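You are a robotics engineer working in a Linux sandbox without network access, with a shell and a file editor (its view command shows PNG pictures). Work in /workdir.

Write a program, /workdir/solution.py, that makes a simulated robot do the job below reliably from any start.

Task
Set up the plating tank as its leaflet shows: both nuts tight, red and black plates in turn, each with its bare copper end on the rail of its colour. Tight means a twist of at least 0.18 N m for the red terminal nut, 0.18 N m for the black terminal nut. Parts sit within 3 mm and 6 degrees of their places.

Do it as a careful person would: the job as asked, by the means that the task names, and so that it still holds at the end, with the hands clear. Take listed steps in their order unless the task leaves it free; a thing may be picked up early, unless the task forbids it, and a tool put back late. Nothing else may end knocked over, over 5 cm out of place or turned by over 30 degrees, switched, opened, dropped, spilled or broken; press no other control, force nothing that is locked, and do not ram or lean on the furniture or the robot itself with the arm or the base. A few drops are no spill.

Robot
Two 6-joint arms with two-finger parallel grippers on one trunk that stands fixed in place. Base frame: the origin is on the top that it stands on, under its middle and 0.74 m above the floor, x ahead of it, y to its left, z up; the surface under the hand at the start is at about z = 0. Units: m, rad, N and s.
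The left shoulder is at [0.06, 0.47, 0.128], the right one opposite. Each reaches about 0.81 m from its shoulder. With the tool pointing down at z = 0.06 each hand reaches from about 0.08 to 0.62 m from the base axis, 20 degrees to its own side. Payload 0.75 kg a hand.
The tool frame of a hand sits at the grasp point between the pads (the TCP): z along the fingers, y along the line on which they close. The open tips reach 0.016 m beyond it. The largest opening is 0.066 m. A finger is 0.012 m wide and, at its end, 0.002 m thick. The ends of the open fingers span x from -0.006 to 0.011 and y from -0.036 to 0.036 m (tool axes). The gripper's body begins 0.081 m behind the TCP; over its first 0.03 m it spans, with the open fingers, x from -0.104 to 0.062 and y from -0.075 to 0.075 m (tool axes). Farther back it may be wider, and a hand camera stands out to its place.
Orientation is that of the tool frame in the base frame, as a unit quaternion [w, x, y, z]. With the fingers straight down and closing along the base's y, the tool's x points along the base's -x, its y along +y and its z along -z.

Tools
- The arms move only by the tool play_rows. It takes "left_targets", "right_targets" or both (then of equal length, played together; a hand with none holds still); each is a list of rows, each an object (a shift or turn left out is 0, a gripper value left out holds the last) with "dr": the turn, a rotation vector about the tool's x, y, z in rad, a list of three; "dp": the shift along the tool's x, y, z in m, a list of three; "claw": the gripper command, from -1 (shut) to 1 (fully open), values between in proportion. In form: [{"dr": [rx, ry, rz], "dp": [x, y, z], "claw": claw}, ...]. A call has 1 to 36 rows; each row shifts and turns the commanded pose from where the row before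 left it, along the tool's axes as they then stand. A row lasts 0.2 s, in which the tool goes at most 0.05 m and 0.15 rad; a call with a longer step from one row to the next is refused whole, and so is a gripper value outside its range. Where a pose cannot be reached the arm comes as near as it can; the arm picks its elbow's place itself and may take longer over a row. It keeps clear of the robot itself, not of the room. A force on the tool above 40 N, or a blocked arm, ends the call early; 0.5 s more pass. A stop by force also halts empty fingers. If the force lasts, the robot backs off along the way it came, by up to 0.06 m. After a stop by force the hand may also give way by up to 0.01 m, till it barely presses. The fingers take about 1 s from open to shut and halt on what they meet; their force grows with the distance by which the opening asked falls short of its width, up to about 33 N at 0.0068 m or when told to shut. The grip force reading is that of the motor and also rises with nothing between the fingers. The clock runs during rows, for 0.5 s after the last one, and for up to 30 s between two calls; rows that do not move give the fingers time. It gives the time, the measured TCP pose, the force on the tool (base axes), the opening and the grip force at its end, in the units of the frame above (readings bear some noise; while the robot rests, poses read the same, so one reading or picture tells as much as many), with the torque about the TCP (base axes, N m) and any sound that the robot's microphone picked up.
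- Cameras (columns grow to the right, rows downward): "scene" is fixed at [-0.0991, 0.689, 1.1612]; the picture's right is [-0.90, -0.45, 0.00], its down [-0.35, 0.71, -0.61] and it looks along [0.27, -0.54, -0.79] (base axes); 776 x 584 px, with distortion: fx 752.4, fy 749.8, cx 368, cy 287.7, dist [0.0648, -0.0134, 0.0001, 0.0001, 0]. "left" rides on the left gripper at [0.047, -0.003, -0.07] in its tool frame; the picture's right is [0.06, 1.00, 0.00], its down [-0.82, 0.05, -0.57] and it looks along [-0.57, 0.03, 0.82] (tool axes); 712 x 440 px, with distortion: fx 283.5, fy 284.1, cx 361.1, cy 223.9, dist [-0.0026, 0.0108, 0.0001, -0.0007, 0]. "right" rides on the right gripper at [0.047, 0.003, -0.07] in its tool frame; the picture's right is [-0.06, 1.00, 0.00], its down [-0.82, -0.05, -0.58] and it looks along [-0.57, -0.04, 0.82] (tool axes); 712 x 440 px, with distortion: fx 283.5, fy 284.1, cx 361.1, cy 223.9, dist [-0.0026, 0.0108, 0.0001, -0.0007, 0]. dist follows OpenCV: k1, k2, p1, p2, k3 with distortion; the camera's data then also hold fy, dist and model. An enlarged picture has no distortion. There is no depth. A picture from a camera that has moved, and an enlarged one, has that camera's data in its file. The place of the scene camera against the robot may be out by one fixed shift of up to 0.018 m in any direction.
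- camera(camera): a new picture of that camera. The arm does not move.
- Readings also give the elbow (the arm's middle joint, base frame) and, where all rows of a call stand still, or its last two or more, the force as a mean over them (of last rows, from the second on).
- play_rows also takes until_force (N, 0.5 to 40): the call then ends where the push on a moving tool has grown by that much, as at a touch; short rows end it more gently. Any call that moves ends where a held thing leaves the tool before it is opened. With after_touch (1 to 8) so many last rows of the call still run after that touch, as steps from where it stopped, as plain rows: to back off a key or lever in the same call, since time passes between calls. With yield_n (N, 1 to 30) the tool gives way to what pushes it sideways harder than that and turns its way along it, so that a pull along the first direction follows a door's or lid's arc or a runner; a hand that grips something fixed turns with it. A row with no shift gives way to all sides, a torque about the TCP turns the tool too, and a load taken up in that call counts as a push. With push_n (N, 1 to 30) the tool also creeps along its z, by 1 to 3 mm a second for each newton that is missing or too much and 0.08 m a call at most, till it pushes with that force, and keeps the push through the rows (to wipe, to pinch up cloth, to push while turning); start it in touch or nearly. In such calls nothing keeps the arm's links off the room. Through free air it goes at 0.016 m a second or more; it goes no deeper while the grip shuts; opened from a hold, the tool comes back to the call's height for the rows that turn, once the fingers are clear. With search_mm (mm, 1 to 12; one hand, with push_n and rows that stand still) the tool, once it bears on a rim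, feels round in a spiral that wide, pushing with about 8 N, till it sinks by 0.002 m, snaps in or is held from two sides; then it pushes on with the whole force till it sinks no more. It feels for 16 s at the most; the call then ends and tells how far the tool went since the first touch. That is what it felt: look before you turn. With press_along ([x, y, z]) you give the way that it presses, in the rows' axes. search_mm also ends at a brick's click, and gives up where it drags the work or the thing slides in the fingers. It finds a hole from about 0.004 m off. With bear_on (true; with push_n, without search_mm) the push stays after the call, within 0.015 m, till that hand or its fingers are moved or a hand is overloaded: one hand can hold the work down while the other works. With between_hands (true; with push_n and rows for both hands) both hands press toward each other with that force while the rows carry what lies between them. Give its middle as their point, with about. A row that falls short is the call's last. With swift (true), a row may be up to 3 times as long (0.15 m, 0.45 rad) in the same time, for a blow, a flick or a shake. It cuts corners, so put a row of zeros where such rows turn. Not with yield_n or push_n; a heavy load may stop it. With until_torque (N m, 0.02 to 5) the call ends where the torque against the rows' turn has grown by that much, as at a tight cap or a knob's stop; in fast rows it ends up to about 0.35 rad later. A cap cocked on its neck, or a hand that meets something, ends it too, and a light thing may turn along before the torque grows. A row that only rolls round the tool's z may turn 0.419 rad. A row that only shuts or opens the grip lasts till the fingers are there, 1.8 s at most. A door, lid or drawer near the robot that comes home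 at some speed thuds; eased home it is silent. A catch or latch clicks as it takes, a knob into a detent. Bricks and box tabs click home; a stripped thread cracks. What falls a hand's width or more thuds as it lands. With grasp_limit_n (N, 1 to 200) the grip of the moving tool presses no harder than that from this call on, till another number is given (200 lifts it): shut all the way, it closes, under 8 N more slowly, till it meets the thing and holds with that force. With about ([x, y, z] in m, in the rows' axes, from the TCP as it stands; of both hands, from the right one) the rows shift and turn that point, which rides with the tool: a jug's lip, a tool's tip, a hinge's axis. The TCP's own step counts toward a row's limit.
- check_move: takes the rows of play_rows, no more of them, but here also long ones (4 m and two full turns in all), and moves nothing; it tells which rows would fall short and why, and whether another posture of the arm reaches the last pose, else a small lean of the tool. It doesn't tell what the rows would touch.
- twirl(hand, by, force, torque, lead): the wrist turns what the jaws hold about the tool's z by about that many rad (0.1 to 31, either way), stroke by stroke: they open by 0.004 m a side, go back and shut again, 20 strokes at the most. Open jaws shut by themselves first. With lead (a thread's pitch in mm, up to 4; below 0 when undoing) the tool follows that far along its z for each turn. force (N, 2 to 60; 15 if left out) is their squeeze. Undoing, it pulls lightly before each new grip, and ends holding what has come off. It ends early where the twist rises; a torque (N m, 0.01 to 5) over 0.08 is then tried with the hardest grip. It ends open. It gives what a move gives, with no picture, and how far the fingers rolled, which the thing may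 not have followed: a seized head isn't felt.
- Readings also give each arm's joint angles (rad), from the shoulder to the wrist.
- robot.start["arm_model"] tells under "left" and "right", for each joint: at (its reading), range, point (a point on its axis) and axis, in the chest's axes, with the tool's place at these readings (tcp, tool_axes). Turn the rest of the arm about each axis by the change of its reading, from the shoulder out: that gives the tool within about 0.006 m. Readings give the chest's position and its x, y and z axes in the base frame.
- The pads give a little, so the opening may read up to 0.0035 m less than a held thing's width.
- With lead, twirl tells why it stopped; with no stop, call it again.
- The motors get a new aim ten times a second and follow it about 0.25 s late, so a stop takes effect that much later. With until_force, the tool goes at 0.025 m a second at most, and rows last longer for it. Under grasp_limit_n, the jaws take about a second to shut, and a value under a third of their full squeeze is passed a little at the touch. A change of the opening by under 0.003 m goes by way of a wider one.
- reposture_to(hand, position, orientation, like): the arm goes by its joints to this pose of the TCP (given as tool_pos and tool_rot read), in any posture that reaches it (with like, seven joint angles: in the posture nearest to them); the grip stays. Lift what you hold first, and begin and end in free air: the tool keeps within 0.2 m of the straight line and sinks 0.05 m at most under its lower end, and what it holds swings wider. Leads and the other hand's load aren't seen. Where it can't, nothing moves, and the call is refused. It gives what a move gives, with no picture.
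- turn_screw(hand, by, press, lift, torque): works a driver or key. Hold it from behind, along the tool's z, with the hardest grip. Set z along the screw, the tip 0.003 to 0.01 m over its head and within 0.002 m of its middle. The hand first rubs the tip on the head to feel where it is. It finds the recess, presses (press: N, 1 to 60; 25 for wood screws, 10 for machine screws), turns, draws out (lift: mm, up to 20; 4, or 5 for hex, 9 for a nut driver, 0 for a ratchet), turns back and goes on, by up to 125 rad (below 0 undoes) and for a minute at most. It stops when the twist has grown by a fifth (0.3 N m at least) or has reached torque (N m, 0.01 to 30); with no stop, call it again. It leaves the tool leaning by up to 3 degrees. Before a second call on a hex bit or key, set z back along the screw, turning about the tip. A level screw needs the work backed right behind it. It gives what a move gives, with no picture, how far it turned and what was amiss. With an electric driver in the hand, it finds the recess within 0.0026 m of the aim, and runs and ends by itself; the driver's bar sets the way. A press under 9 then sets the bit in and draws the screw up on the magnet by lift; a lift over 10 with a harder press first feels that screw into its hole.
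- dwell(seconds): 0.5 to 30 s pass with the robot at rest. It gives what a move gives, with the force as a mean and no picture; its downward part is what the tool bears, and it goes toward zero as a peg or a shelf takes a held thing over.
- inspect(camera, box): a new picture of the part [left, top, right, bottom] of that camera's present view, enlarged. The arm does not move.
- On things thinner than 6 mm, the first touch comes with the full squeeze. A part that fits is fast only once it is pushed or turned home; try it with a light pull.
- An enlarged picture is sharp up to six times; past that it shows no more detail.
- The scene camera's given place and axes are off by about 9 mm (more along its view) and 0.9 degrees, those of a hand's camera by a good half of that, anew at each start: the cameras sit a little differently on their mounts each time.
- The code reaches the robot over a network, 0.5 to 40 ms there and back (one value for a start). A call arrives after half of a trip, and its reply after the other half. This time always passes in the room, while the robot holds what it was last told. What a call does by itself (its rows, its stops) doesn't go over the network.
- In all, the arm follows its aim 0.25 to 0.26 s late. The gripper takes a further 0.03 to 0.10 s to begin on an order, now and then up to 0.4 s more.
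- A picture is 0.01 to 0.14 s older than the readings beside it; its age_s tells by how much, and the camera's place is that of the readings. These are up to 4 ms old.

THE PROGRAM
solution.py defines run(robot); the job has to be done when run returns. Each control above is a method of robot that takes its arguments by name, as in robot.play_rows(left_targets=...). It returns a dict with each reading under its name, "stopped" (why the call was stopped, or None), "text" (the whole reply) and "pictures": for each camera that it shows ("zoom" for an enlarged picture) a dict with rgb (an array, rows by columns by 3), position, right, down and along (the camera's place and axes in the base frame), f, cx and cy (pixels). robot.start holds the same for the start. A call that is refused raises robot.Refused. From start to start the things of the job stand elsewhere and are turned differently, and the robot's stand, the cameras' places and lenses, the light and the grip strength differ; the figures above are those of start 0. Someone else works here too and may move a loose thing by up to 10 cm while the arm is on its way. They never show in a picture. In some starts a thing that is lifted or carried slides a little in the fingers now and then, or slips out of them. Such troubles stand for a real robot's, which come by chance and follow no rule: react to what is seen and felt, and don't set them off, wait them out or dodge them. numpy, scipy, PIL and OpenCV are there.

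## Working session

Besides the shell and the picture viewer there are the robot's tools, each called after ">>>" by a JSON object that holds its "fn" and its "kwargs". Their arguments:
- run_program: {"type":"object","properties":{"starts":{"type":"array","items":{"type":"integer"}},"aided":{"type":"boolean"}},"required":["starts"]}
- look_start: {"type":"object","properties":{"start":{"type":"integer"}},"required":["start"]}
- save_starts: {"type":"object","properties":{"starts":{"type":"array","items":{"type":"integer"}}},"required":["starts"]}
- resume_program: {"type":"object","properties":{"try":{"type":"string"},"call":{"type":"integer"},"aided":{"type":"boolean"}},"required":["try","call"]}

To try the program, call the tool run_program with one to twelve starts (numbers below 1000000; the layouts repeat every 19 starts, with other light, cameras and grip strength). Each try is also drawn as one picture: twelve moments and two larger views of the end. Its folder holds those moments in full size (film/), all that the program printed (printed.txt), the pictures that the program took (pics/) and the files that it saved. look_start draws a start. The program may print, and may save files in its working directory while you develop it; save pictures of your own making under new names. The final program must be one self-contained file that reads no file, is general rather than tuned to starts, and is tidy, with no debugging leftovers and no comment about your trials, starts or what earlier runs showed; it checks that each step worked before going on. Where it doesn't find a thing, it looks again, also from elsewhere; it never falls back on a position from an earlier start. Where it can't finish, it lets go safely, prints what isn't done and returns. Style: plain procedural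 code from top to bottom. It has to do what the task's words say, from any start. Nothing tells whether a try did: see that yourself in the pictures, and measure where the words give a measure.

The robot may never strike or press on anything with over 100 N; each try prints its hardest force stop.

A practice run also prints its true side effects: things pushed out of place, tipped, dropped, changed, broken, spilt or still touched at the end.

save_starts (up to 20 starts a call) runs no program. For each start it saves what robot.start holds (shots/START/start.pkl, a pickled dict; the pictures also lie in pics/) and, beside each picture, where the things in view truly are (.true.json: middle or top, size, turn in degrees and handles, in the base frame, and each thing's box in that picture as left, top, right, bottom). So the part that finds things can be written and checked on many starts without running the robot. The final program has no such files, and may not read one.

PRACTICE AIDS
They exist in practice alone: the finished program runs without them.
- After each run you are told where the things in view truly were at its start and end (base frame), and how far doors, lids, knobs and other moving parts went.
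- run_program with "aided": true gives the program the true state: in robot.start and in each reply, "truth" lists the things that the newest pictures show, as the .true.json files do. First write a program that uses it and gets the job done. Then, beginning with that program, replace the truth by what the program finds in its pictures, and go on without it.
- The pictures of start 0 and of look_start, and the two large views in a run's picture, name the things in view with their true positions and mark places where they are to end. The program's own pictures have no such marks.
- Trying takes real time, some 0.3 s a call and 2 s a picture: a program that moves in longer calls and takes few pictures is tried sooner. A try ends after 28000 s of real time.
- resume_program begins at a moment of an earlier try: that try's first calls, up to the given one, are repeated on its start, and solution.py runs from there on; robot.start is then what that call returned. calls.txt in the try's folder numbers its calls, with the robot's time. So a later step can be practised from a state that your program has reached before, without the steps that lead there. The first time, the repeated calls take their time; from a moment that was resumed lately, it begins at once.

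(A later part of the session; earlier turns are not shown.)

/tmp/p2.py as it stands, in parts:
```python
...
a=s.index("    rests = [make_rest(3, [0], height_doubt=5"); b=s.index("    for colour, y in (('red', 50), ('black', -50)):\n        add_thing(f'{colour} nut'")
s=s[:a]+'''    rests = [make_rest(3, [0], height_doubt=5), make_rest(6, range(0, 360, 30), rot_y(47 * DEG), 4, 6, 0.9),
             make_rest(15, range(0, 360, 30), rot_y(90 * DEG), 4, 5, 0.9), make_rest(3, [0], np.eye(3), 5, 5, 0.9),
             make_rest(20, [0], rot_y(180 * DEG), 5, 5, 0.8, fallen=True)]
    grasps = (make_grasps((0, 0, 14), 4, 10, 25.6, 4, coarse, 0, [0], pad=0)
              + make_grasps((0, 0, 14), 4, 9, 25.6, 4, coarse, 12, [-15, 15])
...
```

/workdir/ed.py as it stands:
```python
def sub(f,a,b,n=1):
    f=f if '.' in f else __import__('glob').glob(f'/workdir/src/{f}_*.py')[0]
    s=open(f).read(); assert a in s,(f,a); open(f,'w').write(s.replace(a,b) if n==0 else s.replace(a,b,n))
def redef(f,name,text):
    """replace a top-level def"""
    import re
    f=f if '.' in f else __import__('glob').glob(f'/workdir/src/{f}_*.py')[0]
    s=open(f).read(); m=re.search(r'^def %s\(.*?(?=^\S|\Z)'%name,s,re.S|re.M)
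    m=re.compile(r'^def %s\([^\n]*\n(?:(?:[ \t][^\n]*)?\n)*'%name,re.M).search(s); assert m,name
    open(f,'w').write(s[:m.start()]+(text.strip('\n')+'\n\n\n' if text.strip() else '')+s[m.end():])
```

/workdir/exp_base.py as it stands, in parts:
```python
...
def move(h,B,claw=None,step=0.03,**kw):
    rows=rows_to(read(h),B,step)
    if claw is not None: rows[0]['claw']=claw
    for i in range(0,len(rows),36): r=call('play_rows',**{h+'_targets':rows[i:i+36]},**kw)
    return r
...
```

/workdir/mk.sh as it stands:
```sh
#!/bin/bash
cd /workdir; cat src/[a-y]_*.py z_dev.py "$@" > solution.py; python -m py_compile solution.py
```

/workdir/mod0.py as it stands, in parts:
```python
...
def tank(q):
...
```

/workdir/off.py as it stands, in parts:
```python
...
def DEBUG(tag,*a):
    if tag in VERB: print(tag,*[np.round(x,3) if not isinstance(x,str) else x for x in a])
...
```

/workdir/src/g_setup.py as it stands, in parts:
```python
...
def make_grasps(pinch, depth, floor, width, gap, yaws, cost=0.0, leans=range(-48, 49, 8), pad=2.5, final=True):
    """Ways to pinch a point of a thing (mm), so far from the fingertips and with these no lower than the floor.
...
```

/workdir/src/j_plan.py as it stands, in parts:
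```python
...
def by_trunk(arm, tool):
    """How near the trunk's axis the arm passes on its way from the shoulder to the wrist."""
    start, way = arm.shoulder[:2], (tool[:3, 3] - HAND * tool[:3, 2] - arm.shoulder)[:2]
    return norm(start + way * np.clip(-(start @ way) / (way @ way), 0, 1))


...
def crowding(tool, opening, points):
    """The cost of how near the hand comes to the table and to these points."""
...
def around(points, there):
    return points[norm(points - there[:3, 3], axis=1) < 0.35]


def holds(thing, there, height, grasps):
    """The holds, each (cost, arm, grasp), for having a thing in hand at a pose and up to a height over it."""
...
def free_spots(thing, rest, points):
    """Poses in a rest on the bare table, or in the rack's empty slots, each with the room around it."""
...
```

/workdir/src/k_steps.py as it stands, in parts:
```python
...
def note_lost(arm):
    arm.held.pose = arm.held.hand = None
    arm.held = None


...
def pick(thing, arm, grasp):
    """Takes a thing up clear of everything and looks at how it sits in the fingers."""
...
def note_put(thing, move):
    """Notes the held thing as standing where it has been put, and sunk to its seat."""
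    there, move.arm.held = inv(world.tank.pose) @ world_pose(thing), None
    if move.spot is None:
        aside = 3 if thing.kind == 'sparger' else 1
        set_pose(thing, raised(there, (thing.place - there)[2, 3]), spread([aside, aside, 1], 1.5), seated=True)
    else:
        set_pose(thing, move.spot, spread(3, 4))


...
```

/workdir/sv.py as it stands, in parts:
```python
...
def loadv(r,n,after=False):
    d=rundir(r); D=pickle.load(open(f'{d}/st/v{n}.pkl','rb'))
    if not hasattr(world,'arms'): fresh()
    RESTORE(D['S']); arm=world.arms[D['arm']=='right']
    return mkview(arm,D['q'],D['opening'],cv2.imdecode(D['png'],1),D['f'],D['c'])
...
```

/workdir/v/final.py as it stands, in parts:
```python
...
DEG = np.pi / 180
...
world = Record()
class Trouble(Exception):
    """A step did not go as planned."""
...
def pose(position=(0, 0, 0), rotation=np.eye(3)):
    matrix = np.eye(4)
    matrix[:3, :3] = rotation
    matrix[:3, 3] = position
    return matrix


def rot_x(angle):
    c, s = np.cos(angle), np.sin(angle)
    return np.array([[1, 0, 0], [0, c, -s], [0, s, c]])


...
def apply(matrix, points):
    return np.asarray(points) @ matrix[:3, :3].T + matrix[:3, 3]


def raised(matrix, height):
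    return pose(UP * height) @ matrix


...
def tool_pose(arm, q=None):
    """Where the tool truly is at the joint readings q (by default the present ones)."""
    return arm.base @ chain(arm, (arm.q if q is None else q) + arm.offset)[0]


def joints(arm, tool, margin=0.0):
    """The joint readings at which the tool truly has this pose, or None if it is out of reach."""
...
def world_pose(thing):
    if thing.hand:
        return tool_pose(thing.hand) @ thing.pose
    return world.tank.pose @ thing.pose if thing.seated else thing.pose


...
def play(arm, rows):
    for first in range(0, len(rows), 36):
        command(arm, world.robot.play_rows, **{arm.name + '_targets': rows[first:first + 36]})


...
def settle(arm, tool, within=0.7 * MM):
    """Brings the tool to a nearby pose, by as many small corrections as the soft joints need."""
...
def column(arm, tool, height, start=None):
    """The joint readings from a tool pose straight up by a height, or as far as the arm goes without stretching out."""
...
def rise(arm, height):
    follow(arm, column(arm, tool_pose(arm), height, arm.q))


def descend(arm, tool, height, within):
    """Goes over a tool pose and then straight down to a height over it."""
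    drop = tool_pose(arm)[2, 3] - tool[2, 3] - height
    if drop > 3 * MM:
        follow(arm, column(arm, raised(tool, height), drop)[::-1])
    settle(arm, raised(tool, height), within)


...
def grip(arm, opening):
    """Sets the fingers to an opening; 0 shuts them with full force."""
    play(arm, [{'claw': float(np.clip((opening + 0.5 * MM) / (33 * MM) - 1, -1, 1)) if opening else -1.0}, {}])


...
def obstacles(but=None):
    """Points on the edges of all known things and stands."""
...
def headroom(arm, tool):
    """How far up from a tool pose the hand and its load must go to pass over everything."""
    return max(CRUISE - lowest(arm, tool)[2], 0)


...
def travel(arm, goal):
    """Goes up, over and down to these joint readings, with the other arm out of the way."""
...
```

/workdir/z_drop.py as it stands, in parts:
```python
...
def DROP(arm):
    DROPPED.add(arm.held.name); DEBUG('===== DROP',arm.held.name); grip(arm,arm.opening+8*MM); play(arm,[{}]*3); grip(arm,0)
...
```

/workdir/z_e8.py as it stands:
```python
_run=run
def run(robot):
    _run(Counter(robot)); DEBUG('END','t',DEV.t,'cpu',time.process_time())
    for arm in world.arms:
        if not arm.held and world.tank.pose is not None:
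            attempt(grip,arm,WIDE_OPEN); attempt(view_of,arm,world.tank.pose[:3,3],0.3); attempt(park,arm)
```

```bash
cd /workdir && cat > z_e18.py <<'EOF'
# practice only: lay each rail on its side once, to try the recovery
STEPS = ['rail']
DROPPED=set(); _advance=advance
def advance(thing):
    if thing.name in DROPPED: return _advance(thing)
    DROPPED.add(thing.name)
    G=make_grasps((0, 0, 9), 2, 2, 38.8, 2.3, (90, 270), 0, (-40,-32,32,40))
    H=holds(thing,world_pose(thing),thing.lift,G)
    DEBUG('===== holds',len(H),[ (round(h[0]),h[2].lean) for h in H[:6]])
    best=None; pts=obstacles(thing); sp=free_spots(thing,thing.rests[1],pts); DEBUG('===== spots',len(sp))
    for c0,arm,grasp in H[:5]:
      for k in world.random.permutation(len(sp))[:400]:
        gap,spot=sp[k]
        for turn in thing.turns:
            T=spot@pose(rotation=rot_x(-16*DEG))@turn; T=raised(T,0.008-apply(T,thing.shape.corners)[:,2].min())
            tool=T@grasp.tool; q=joints(arm,tool,0.1)
            if q is None or joints(arm,raised(tool,0.1),0.1) is None or q[2]<0.6 or tool[2,2]>-0.5: continue
            c=c0/2+crowding(tool,0.05,around(pts,tool))+(by_trunk(arm,tool)<0.13)*100+3*world.random.random()
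            if best is None or c<best[0]: best=c,T,gap,arm,grasp
    if best is None or best[0]>30: DEBUG('===== no drop',-1 if best is None else best[0]); return _advance(thing)
    c,T,gap,arm,grasp=best; DEBUG('===== DROP',c,gap*1000,T[:3,3]*1000)
    pick(thing,arm,grasp); tool=T@inv(thing.pose)
    travel(arm,column(arm,tool,0.15)[-1]); descend(arm,tool,0.0,0.003)
    grip(arm,grasp.opening+0.004); play(arm,[{}]*3); note_lost(arm); settle(arm,tool@pose([0,0,-0.02]),0.003); rise(arm,headroom(arm,tool_pose(arm)))
    raise Trouble('practice drop')
EOF
./mk.sh z_e18.py z_e8.py
```

```text
(no output)
```

>>> {"fn": "run_program", "kwargs": {"starts": [0,3,7,18]}}

```text
start 0: the program ran to its end; ended at 1078 s after 470 calls; force stops 0; side effects: none; picture: runs/037_start0/film.png
truly, at the start (base frame, m): plating tank middle [0.268, -0.053, 0.054], turned -153.0 degrees; air sparger middle [0.319, 0.217, 0.069], turned 0.0 degrees; red bus rail middle [0.369, 0.367, 0.016], turned -159.0 degrees; black bus rail middle [0.355, 0.287, 0.023], turned 0.0 degrees; anode plate middle [0.365, -0.237, 0.062], turned -114.0 degrees; cathode plate middle [0.312, -0.354, 0.062], turned -114.0 degrees; anode plate middle [0.351, -0.266, 0.062], turned -114.0 degrees; cathode plate middle [0.299, -0.383, 0.062], turned -114.0 degrees; anode plate middle [0.338, -0.295, 0.062], turned -114.0 degrees; cathode plate middle [0.286, -0.412, 0.062], turned -114.0 degrees; anode plate middle [0.325, -0.325, 0.062], turned -114.0 degrees; immersion heater middle [0.395, 0.145, 0.053], turned -90.0 degrees; stem thermometer middle [0.34, 0.145, 0.053], turned -90.0 degrees; reference probe middle [0.29, 0.145, 0.053], turned -90.0 degrees; red terminal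 nut middle [0.468, 0.112, 0.009], turned 66.0 degrees; black terminal nut middle [0.53, 0.209, 0.009], turned -104.0 degrees
truly, at the end (base frame, m): plating tank middle [0.268, -0.053, 0.054], turned -153.0 degrees; air sparger middle [0.319, 0.217, 0.069], turned 0.0 degrees; red bus rail middle [0.291, -0.098, 0.103], turned 27.0 degrees; black bus rail middle [0.246, -0.009, 0.104], turned -153.0 degrees; anode plate middle [0.365, -0.237, 0.062], turned -114.0 degrees; cathode plate middle [0.312, -0.354, 0.062], turned -114.0 degrees; anode plate middle [0.351, -0.266, 0.062], turned -114.0 degrees; cathode plate middle [0.299, -0.383, 0.062], turned -114.0 degrees; anode plate middle [0.338, -0.295, 0.062], turned -114.0 degrees; cathode plate middle [0.286, -0.412, 0.062], turned -114.0 degrees; anode plate middle [0.325, -0.325, 0.062], turned -114.0 degrees; immersion heater middle [0.395, 0.145, 0.053], turned -90.0 degrees; stem thermometer middle [0.34, 0.145, 0.053], turned -90.0 degrees; reference probe middle [0.29, 0.145, 0.053], turned -90.0 degrees; red terminal nut middle [0.468, 0.112, 0.009], turned 66.0 degrees; black terminal nut middle [0.53, 0.209, 0.009], turned -104.0 degrees
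Trouble: practice drop.
Trouble: practice drop.
Trouble: the red rail is not where it was.
Trouble: the fingers were held up over the black rail.
Trouble: the red rail is not where it was.
Not done: red plate 1, red plate 2, red plate 3, red plate 4, black plate 1, black plate 2, black plate 3, sparger, heater, probe, thermometer, red nut, black nut.

start 3: the program ran to its end; ended at 571 s after 241 calls; force stops 0; side effects: none; picture: runs/037_start3/film.png
truly, at the start (base frame, m): plating tank middle [0.238, -0.023, 0.054], turned -16.0 degrees; air sparger middle [0.219, 0.267, 0.069], turned 0.0 degrees; red bus rail middle [0.255, 0.383, 0.023], turned 0.0 degrees; black bus rail middle [0.304, 0.416, 0.007], turned -3.0 degrees; anode plate middle [0.208, -0.188, 0.062], turned -107.0 degrees; cathode plate middle [0.172, -0.311, 0.062], turned -107.0 degrees; anode plate middle [0.199, -0.219, 0.062], turned -107.0 degrees; cathode plate middle [0.162, -0.342, 0.062], turned -107.0 degrees; anode plate middle [0.19, -0.25, 0.062], turned -107.0 degrees; cathode plate middle [0.153, -0.372, 0.062], turned -107.0 degrees; anode plate middle [0.181, -0.28, 0.062], turned -107.0 degrees; immersion heater middle [0.295, 0.195, 0.053], turned -90.0 degrees; stem thermometer middle [0.24, 0.195, 0.053], turned -90.0 degrees; reference probe middle [0.19, 0.195, 0.053], turned -90.0 degrees; red terminal nut middle [0.339, 0.109, 0.009], turned -162.0 degrees; black terminal nut middle [0.127, 0.109, 0.009], turned -74.0 degrees
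truly, at the end (base frame, m): plating tank middle [0.238, -0.023, 0.054], turned -16.0 degrees; air sparger middle [0.219, 0.267, 0.069], turned 0.0 degrees; red bus rail middle [0.251, 0.024, 0.103], turned 164.0 degrees; black bus rail middle [0.225, -0.072, 0.103], turned 164.0 degrees; anode plate middle [0.208, -0.188, 0.062], turned -107.0 degrees; cathode plate middle [0.172, -0.311, 0.062], turned -107.0 degrees; anode plate middle [0.199, -0.219, 0.062], turned -107.0 degrees; cathode plate middle [0.162, -0.342, 0.062], turned -107.0 degrees; anode plate middle [0.19, -0.25, 0.062], turned -107.0 degrees; cathode plate middle [0.153, -0.372, 0.062], turned -107.0 degrees; anode plate middle [0.181, -0.28, 0.062], turned -107.0 degrees; immersion heater middle [0.295, 0.195, 0.053], turned -90.0 degrees; stem thermometer middle [0.24, 0.195, 0.053], turned -90.0 degrees; reference probe middle [0.19, 0.195, 0.053], turned -90.0 degrees; red terminal nut middle [0.339, 0.109, 0.009], turned -162.0 degrees; black terminal nut middle [0.127, 0.109, 0.009], turned -74.0 degrees
Trouble: practice drop.
Trouble: practice drop.
Not done: red plate 1, red plate 2, red plate 3, red plate 4, black plate 1, black plate 2, black plate 3, sparger, heater, probe, thermometer, red nut, black nut.

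start 7: the program ran to its end; ended at 482 s after 243 calls; force stops 0; side effects: none; picture: runs/037_start7/film.png
truly, at the start (base frame, m): plating tank middle [0.3, -0.104, 0.054], turned -88.0 degrees; air sparger middle [0.319, 0.167, 0.069], turned 0.0 degrees; red bus rail middle [0.44, 0.316, 0.012], turned 10.0 degrees; black bus rail middle [0.447, 0.108, 0.015], turned 97.0 degrees; anode plate middle [0.326, -0.283, 0.062], turned -89.0 degrees; cathode plate middle [0.328, -0.411, 0.062], turned -89.0 degrees; anode plate middle [0.327, -0.315, 0.062], turned -89.0 degrees; cathode plate middle [0.329, -0.443, 0.062], turned -89.0 degrees; anode plate middle [0.327, -0.347, 0.062], turned -89.0 degrees; cathode plate middle [0.329, -0.475, 0.062], turned -89.0 degrees; anode plate middle [0.328, -0.379, 0.062], turned -89.0 degrees; immersion heater middle [0.395, 0.095, 0.053], turned -90.0 degrees; stem thermometer middle [0.34, 0.095, 0.053], turned -90.0 degrees; reference probe middle [0.29, 0.095, 0.053], turned -90.0 degrees; red terminal nut middle [0.514, 0.254, 0.009], turned -169.0 degrees; black terminal nut middle [0.446, -0.117, 0.009], turned 48.0 degrees
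truly, at the end (base frame, m): plating tank middle [0.3, -0.104, 0.054], turned -88.0 degrees; air sparger middle [0.319, 0.167, 0.069], turned 0.0 degrees; red bus rail middle [0.349, -0.103, 0.103], turned 92.0 degrees; black bus rail middle [0.25, -0.106, 0.103], turned 92.0 degrees; anode plate middle [0.326, -0.283, 0.062], turned -89.0 degrees; cathode plate middle [0.328, -0.411, 0.062], turned -89.0 degrees; anode plate middle [0.327, -0.315, 0.062], turned -89.0 degrees; cathode plate middle [0.329, -0.443, 0.062], turned -89.0 degrees; anode plate middle [0.327, -0.347, 0.062], turned -89.0 degrees; cathode plate middle [0.329, -0.475, 0.062], turned -89.0 degrees; anode plate middle [0.328, -0.379, 0.062], turned -89.0 degrees; immersion heater middle [0.395, 0.095, 0.053], turned -90.0 degrees; stem thermometer middle [0.34, 0.095, 0.053], turned -90.0 degrees; reference probe middle [0.29, 0.095, 0.053], turned -90.0 degrees; red terminal nut middle [0.514, 0.254, 0.009], turned -169.0 degrees; black terminal nut middle [0.446, -0.117, 0.009], turned 48.0 degrees
Trouble: practice drop.
Trouble: the red rail has slid in the fingers.
Not done: red plate 1, red plate 2, red plate 3, red plate 4, black plate 1, black plate 2, black plate 3, sparger, heater, probe, thermometer, red nut, black nut.

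start 18: the program ran to its end; ended at 604 s after 263 calls; force stops 0; side effects: none; picture: runs/037_start18/film.png
truly, at the start (base frame, m): plating tank middle [0.294, -0.12, 0.054], turned 178.0 degrees; air sparger middle [0.314, 0.173, 0.069], turned -1.0 degrees; red bus rail middle [0.351, 0.289, 0.023], turned -1.0 degrees; black bus rail middle [0.284, -0.021, 0.007], turned 2.0 degrees; anode plate middle [0.259, -0.313, 0.062], turned -55.0 degrees; cathode plate middle [0.332, -0.418, 0.062], turned -55.0 degrees; anode plate middle [0.277, -0.339, 0.062], turned -55.0 degrees; cathode plate middle [0.35, -0.444, 0.062], turned -55.0 degrees; anode plate middle [0.295, -0.365, 0.062], turned -55.0 degrees; cathode plate middle [0.369, -0.47, 0.062], turned -55.0 degrees; anode plate middle [0.314, -0.391, 0.062], turned -55.0 degrees; immersion heater middle [0.389, 0.1, 0.053], turned -91.0 degrees; stem thermometer middle [0.334, 0.101, 0.053], turned -91.0 degrees; reference probe middle [0.284, 0.102, 0.053], turned -91.0 degrees; red terminal nut middle [0.514, 0.158, 0.009], turned -173.0 degrees; black terminal nut middle [0.453, 0.145, 0.017], turned -167.0 degrees
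truly, at the end (base frame, m): plating tank middle [0.294, -0.12, 0.054], turned 178.0 degrees; air sparger middle [0.314, 0.173, 0.069], turned -1.0 degrees; red bus rail middle [0.293, -0.17, 0.103], turned -2.0 degrees; black bus rail middle [0.297, -0.07, 0.103], turned -2.0 degrees; anode plate middle [0.259, -0.313, 0.062], turned -55.0 degrees; cathode plate middle [0.332, -0.418, 0.062], turned -55.0 degrees; anode plate middle [0.277, -0.339, 0.062], turned -55.0 degrees; cathode plate middle [0.35, -0.444, 0.062], turned -55.0 degrees; anode plate middle [0.295, -0.365, 0.062], turned -55.0 degrees; cathode plate middle [0.369, -0.47, 0.062], turned -55.0 degrees; anode plate middle [0.314, -0.391, 0.062], turned -55.0 degrees; immersion heater middle [0.389, 0.1, 0.053], turned -91.0 degrees; stem thermometer middle [0.334, 0.101, 0.053], turned -91.0 degrees; reference probe middle [0.284, 0.102, 0.053], turned -91.0 degrees; red terminal nut middle [0.514, 0.158, 0.009], turned -173.0 degrees; black terminal nut middle [0.453, 0.145, 0.017], turned -167.0 degrees
Trouble: practice drop.
Trouble: practice drop.
Not done: red plate 1, red plate 2, red plate 3, red plate 4, black plate 1, black plate 2, black plate 3, sparger, heater, probe, thermometer, red nut, black nut.
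```

```bash
cd /workdir && for s in 0 3 7 18; do echo "#### $s"; grep -E "^(=====|plan|left|placed|TROUBLE|STOP|gripped|found (red|black) rail)" runs/037_start$s/debug.txt | sed -E 's/ +/ /g; s/\[ /[/g' | cut -c1-150; done
```

```text
#### 0
found red rail 0.76 0.83 0.58
found black rail 0.82 0.9 0.74
===== holds 6 [[2 32]
===== spots 7008
===== DROP 0.93 52.52 [420. 480. 14.5]
gripped black rail 38.2 38.8 [0.9 -2. -0.6 0.4 -0.6 9. ] 32.7
TROUBLE practice drop
found black rail 0.73 0.78 0.56
===== holds 8 [[2 32]
===== spots 6018
===== DROP 1.04 16.4 [75. 105. 14.5]
gripped red rail 38.1 38.8 [0.1 -0.1 -0.8 2.9 1. -1.6] 33.7
TROUBLE practice drop
found red rail 0.51 0.89 0.4
===== red rail call 153 t 432.3 cpu 34.48
plan red rail right 56 270 26.1 [465. -465. 0.]
TROUBLE the red rail is not where it was
found red rail 0.39 0.76 0.31
===== black rail call 198 t 564.2 cpu 41.21
plan black rail left -56 90 25.1 [330. 405. 0.]
TROUBLE the fingers were held up over the black rail
found black rail 0.76 0.96 0.79
===== black rail call 247 t 687.4 cpu 51.28
plan black rail left 56 270 25.91 [165. 165. 0.]
gripped black rail 38.1 38.8 [0.4 -1.2 0.3 8.3 0.5 3.2] 32.6
left black rail -1.04 [-2.8 0.2 -1.3 -12.3 1.9 -8.4]
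===== black rail call 285 t 747.3 cpu 53.95
plan black rail left 0 0 2.5 direct
gripped black rail 13.6 13.6 [-0.2 -0. -0.2 -2.8 0.2 5.3] 33.0
left black rail 3.19 [-0. 0.8 3.3 10.1 -1.9 0.5]
placed black rail 3.05 0.7 [-0. 0.5 2.6 -151. -11.9 3. ]
===== red rail call 325 t 794.3 cpu 56.2
plan red rail left 56 270 25.3 [120. 150. 0.]
TROUBLE the red rail is not where it was
found red rail 0.4 0.85 0.33
===== red rail call 366 t 921.2 cpu 63.32
plan red rail left 56 270 25.93 [165. 135. 0.]
gripped red rail 38.4 38.8 [1.3 0.9 0.2 -0.7 3.7 -1.5] 33.2
left red rail -0.76 [-1.1 -0.3 -0.6 -11. 5.6 -2. ]
===== red rail call 404 t 972.9 cpu 65.48
plan red rail right -16 0 3.99 direct
gripped red rail 13.4 13.6 [1.1 0.1 -0.3 -0.3 4.9 0.9] 33.3
left red rail 11.51 [-0.5 -1.4 11.4 -7. 10. 2.3]
left red rail -0.85 [0.3 0.3 -0.9 -0.6 2.7 1.6]
placed red rail 0.55 0.17 [0.6 0. 0. 11.5 0.1 3. ]
#### 3
found red rail 0.85 0.91 0.63
found black rail 0.72 0.84 0.6
===== holds 8 [[3 -32]
===== spots 8964
===== DROP 2.16 23.88 [315. 495. 14.5]
gripped red rail 38.4 38.8 [-0.9 0.3 -1.4 -0.9 -2.4 1.2] 27.2
TROUBLE practice drop
found red rail 0.67 0.87 0.6
===== holds 7 [[2 32]
===== spots 4928
===== DROP 1.34 23.88 [345. 570. 14.5]
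gripped black rail 38.4 38.8 [0.2 0.4 -0.4 -2.4 0.1 1.1] 26.6
TROUBLE practice drop
found black rail 0.7 0.81 0.66
===== red rail call 145 t 403.7 cpu 40.57
plan red rail left 40 270 23.19 direct
gripped red rail 38.5 38.8 [-0.3 0.9 1. -0.5 -3.7 -1.5] 26.7
left red rail 0.13 [0.3 -0.4 0.3 -5.4 -1.9 -0.6]
placed red rail 0.43 0.07 [-0. -0.3 0.3 0.3 -0.9 -0.8]
===== black rail call 187 t 473.3 cpu 43.95
plan black rail left 56 270 23.21 direct
gripped black rail 38.7 38.8 [1.2 0.2 0.9 2. 6.9 7.4] 27.0
left black rail 0.6 [1. -0.6 0.8 -0.8 -1.5 3.8]
placed black rail 1.04 0.15 [0.9 -0.4 0.3 7.8 -2.5 0.7]
#### 7
found red rail 0.77 0.91 0.61
found black rail 0.72 0.82 0.57
===== holds 0 []
===== spots 6356
===== no drop -1
===== black rail call 37 t 109.4 cpu 15.82
plan black rail left 8 0 4.22 direct
gripped black rail 13.7 13.6 [-0.7 1.1 0.4 -6. -5. 1.1] 32.0
left black rail 1.43 [0.3 0.5 1.8 0.6 -4.8 1.1]
placed black rail 0.63 0.11 [0.5 0.3 0.4 10.5 -1.5 1.2]
===== holds 7 [[2 32]
===== spots 6408
===== DROP 0.83 51.89 [465. 390. 14.5]
gripped red rail 37.9 38.8 [0.4 0.4 -0. 1.8 3. 0.2] 32.4
TROUBLE practice drop
found red rail 0.81 0.96 0.7
===== red rail call 139 t 316.0 cpu 24.72
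plan red rail left -56 90 25.49 [150. 105. 0.]
gripped red rail 38.1 38.8 [-2. 1.1 2. -0.9 -4.9 3.8] 32.2
TROUBLE the red rail has slid in the fingers
===== red rail call 159 t 346.5 cpu 27.23
plan red rail left -56 90 9.1 [165. 75. 0.]
left red rail -3.92 [-1.2 -3. -2.5 -3.1 5.2 -4.1]
===== red rail call 185 t 375.2 cpu 28.61
plan red rail right 0 0 2.65 direct
gripped red rail 13.7 13.6 [-0.4 -0.6 0.7 2.9 -2. 0.7] 31.7
left red rail 1.31 [0.3 0.3 1.3 -3.7 -5.7 0.9]
placed red rail 1.16 0.14 [-0.4 -0.4 1. -1.2 23. -3139.2]
#### 18
found red rail 0.68 0.79 0.45
found black rail 0.83 0.91 0.64
===== holds 8 [[2 32]
===== spots 5926
===== DROP 0.92 41.71 [90. 60. 14.5]
gripped red rail 38.3 38.8 [0.2 0.6 -0.3 -5.2 -1.4 -1.2] 32.9
TROUBLE practice drop
found red rail 0.7 0.89 0.62
===== holds 1 [[13 -32]]
===== spots 4640
===== DROP 7.19 19.1 [360. 390. 14.5]
gripped black rail 38.1 38.8 [-1.4 0.3 -0.8 -0.3 -2.9 -1.3] 32.4
TROUBLE practice drop
found black rail 0.8 0.96 0.78
===== black rail call 147 t 418.5 cpu 43.19
plan black rail left 40 270 25.24 direct
gripped black rail 38.0 38.8 [0. 0.6 0.9 2.5 -4.4 2.8] 32.7
left black rail 0.18 [0.3 -0.9 0.2 -2.6 -2.1 -0.5]
placed black rail 0.91 0.05 [-0.4 0.7 0.1 0.5 -21.5 -3140.8]
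===== red rail call 186 t 473.4 cpu 46.16
plan red rail left 56 270 22.22 direct
gripped red rail 38.4 38.8 [0.9 -0.5 0.9 1.6 3. -4.3] 32.8
left red rail 6.58 [0.7 -1.7 6.8 -12.4 8.3 6.9]
left red rail 0.34 [0.2 -0.3 0.3 0. 1.4 1.7]
placed red rail 0.7 0.26 [-0.5 0.3 0.4 -6.8 -10.3 3140.2]
```

View /workdir/runs/037_start0/film.png

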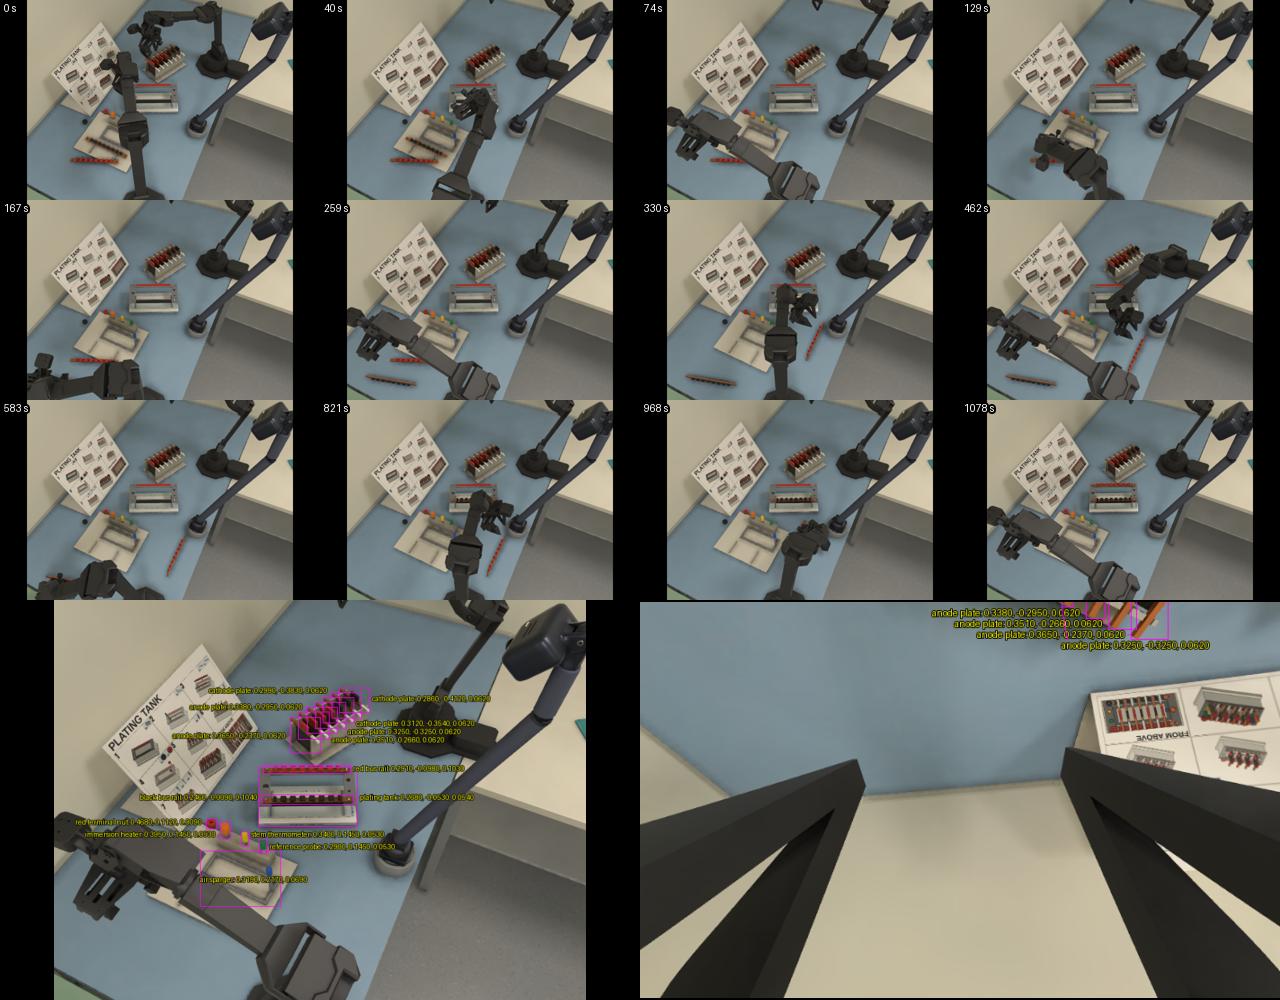

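```bash
cd /workdir && cat sv.py | head -40; grep -nE "^(view|left|placed|sight|lower|line_up)" runs/037_start0/debug.txt | awk -F: '$1>0' | grep -n -A14 -B22 "left black rail 3.19" | cut -c1-170; ls runs/037_start0/pics | tail -5; grep -E "^view" runs/037_start0/debug.txt | tail -3
```

```text
# python sv.py run n1 n2 ... : overlays (green = estimate after this view, magenta = before)
from off import *
import off
_dbg=DEBUG; exec(open('/workdir/z_dev.py').read().split('_take_view=')[0],vars(off)); off.DEBUG=_dbg
from off import STATE,RESTORE
_start=None
def rundir(r): return r if '/' in r else sorted(glob.glob(f'/workdir/runs/*_start{r}'))[-1]
def fresh():
    global _start
    _start=_start or pickle.load(open('/workdir/shots/0/start.pkl','rb')); set_up(Record(start=_start))
def loadv(r,n,after=False):
    d=rundir(r); D=pickle.load(open(f'{d}/st/v{n}.pkl','rb'))
    if not hasattr(world,'arms'): fresh()
    RESTORE(D['S']); arm=world.arms[D['arm']=='right']
    return mkview(arm,D['q'],D['opening'],cv2.imdecode(D['png'],1),D['f'],D['c'])
def loadc(r,n):
    if not hasattr(world,'arms'): fresh()
    RESTORE(pickle.load(open(f'{rundir(r)}/st/c{n}.pkl','rb')))
def named(n): return [t for t in world.things if t.name==n][0]
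if __name__=='__main__':
    ims=[]; r=None; z=1; cols=2
    for a in sys.argv[1:]:
        if a.startswith('s'): r=a[1:]; continue
        if a.startswith('runs'): r=a; continue
        if a.startswith('z'): z=float(a[1:]); continue
        if a.startswith('c'): cols=int(a[1:]); continue
        v=loadv(r,int(a)); im=overlay(v,known_things(),z=z); cv2.putText(im,f'{r[-6:]}:{a}',(5,18),0,.6,(0,255,255),2); ims.append(im)
    h,w=max(i.shape[0] for i in ims),max(i.shape[1] for i in ims)
    sheet([cv2.copyMakeBorder(i,0,h-i.shape[0],0,w-i.shape[1],0) for i in ims],cols=min(cols,len(ims)))
152-881:sight black rail 2 0.77 0.29 0.3 0.04 [ 0.1  0.2  0.1 12.1 -3.1 -0. ] [  5.   2.   6.  64. 211.  63.]
153-883:sight tank 0 1.0 0.4 0.4 2.39 [-0.1  0.2 -2.2 -5.8  0.  -0.3] [2. 1. 2. 5. 4. 5.]
154-888:view 78 left call 308 [260.2  -3.5 131.8]
155-889:sight black rail 0 0.58 0.21 0.23 0.12 [ 0.   0.   0.1 -0.8 -0.1 -0.7] [ 1.  0.  1.  8. 11.  3.]
156-890:sight black rail 1 0.59 0.21 0.23 0.32 [  0.1  -0.    0.5 -14.9  -4.   -0.8] [ 2.  1.  2. 29. 70. 28.]
157-891:sight black rail 2 0.61 0.2 0.22 0.87 [  0.1  -0.3   0.7 -58.3  -7.5   1.1] [  5.   2.   6.  64. 211.  63.]
158-893:sight tank 0 0.91 0.44 0.44 2.2 [ 0.4 -0.7  0.9  0.9 -1.  -0.8] [1. 1. 1. 3. 3. 4.]
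159-894:line_up black rail 18.5 1.28
160-899:view 79 left call 312 [260.1  -3.2 132. ]
161-900:sight black rail 0 0.68 0.25 0.27 0.58 [ 0.  -0.1  0.2  0.8 -1.7 -1.3] [ 1.  0.  1.  8. 12.  3.]
162-901:sight black rail 1 0.7 0.26 0.27 0.06 [ 0.  -0.2  0.2  3.1 -1.4 -2. ] [ 2.  1.  2. 29. 70. 28.]
163-902:sight black rail 2 0.69 0.25 0.27 0.02 [ 0.  -0.1  0.2  4.4 -1.4 -2. ] [  5.   2.   6.  64. 211.  63.]
164-904:sight tank 0 0.98 0.43 0.43 1.96 [ 0.3 -0.4 -0.3 -0.4 -0.3  0.2] [1. 0. 0. 3. 3. 3.]
165-905:line_up black rail 18.5 0.71
166-907:lower 17.5 [ 0.5 -0.9  0.9]
167-909:lower 14.0 [-0.2  0.1 -3.5]
168-911:lower 10.5 [-0.2  0.1 -0. ]
169-913:lower 7.0 [ 0.2 -0.5  1.1]
170-915:lower 3.5 [ 0.3 -0.4  2.2]
171-917:lower 0.0 [ 0.2 -0.1  5.7]
172-919:lower 0 [ 0.2 -0.2  5.7]
173-921:lower 0 [ 0.2 -0.3  5.7]
174:922:left black rail 3.19 [-0.   0.8  3.3 10.1 -1.9  0.5]
175-924:view 80 left call 324 [261.4  -5.6 162.8]
176-926:sight tank 0 0.98 0.69 0.7 1.29 [ 0.   0.3  0.3  0.5 -0.9 -0.2] [1. 0. 0. 3. 3. 3.]
177-927:sight black rail 0 0.57 0.2 0.21 3.39 [ -0.3   1.4   1.1 -14.1  -1.   13.3] [ 1.  1.  1. 27. 27. 27.]
178-928:sight black rail 1 0.56 0.2 0.21 1.49 [ -0.1   1.5   1.9 -12.8  -6.9  12.8] [ 2.  2.  2. 32. 32. 32.]
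179-929:sight black rail 2 0.75 0.26 0.27 7.97 [  -0.    -0.3    2.7 -163.   -10.1    2.7] [ 5.  5.  5. 59. 59. 59.]
180-930:placed black rail 3.05 0.7 [  -0.     0.5    2.6 -151.   -11.9    3. ]
181-935:view 81 left call 331 [ 53.  123.8 168.5]
182-936:sight red rail 0 0.0 0.0 0.0 0.0 [0. 0. 0. 0. 0. 0.] [ 3.  3.  2. 11. 11. 15.]
183-939:view 82 left call 333 [ 53.1 122.9  67.3]
184-940:sight red rail 0 0.6 0.46 0.46 0.37 [-0.2  0.6  0.3 -5.5  1.5 -0.1] [ 2.  3.  2. 11. 11. 15.]
185-941:sight red rail 1 0.6 0.46 0.47 0.37 [-0.2  0.6  0.3 -6.2  1.6 -0.2] [ 3.  3.  3. 12. 20. 16.]
186-942:sight red rail 2 0.6 0.46 0.46 0.58 [ -0.2   0.5   0.3 -12.4   1.2   0.1] [ 6.  4.  6. 17. 54. 20.]
187-946:view 83 left call 340 [264.7  62.2 323. ]
188-948:view 84 left call 342 [277.6 237.2 334.3]
508_zoom.png
514_zoom.json
514_zoom.png
519_zoom.json
519_zoom.png
view 108 right call 458 [300.5 -94.9 165.6]
view 109 left call 464 [231.1 -26.2 303.8]
view 110 right call 469 [219.4 -48.4 325. ]
```

```bash
cd /workdir && export OMP_NUM_THREADS=1 OPENBLAS_NUM_THREADS=1; grep -n "def sheet" -A8 off.py; python - <<'EOF'
from sv import *
ims=[]
for n in (80,108,109,110):
    v=loadv('runs/037_start0',n); ims.append(v.image.astype('u1')); print(v.image.shape)
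im=np.vstack([np.hstack(ims[:2]),np.hstack(ims[2:])]); cv2.imwrite('v/a.png',im[...,::-1])
EOF
```

```text
40:def sheet(ims,out='v/a.png',cols=3):
41-    ims=list(ims)
42-    while len(ims)%cols: ims.append(ims[0]*0)
43-    cv2.imwrite(out,np.vstack([np.hstack(ims[i:i+cols]) for i in range(0,len(ims),cols)]))
44-DEBUG_IF=bool
(443, 712, 3)
(443, 712, 3)
(443, 712, 3)
(443, 712, 3)
```

View /workdir/v/a.png

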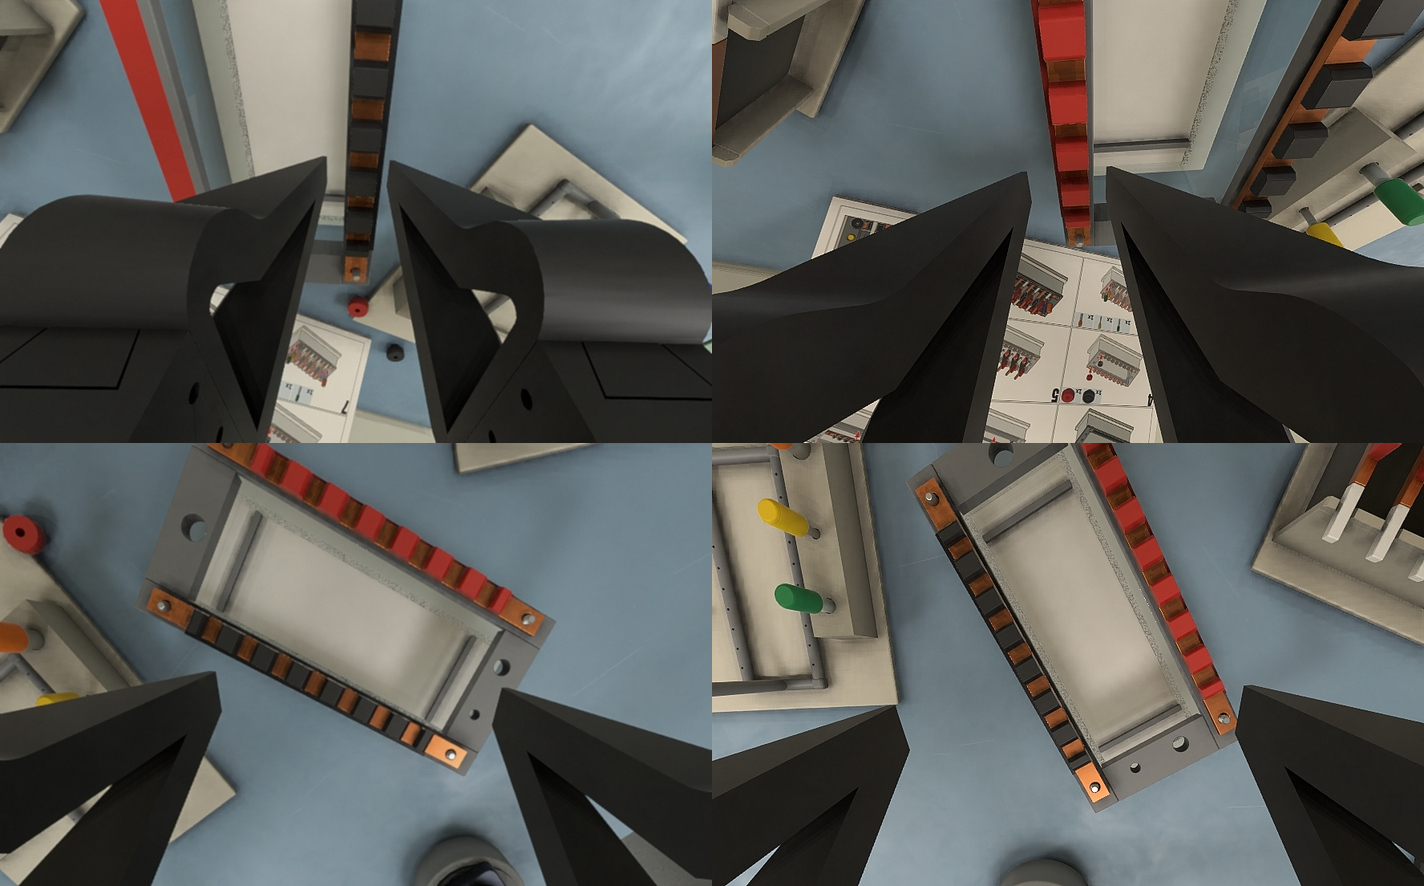

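```bash
cd /workdir && cp -r src src_ctx12 && python - <<'EOF'
from ed import *
sub('k',"""    there, move.arm.held = inv(world.tank.pose) @ world_pose(thing), None
    if move.spot is None:
        aside = 3 if thing.kind == 'sparger' else 1
""","""    move.arm.held = None
    if move.spot is None:
        there, aside = inv(world.tank.pose) @ world_pose(thing), 3 if thing.kind == 'sparger' else 1
""")
EOF
grep -n "def note_put" -A10 src/k_steps.py; ./mk.sh z_e8.py
```

```text
193:def note_put(thing, move):
194-    """Notes the held thing as standing where it has been put, and sunk to its seat."""
195-    move.arm.held = None
196-    if move.spot is None:
197-        there, aside = inv(world.tank.pose) @ world_pose(thing), 3 if thing.kind == 'sparger' else 1
198-        set_pose(thing, raised(there, (thing.place - there)[2, 3]), spread([aside, aside, 1], 1.5), seated=True)
199-    else:
200-        set_pose(thing, move.spot, spread(3, 4))
201-
202-
203-def let_go(thing, arm, grasp):
```

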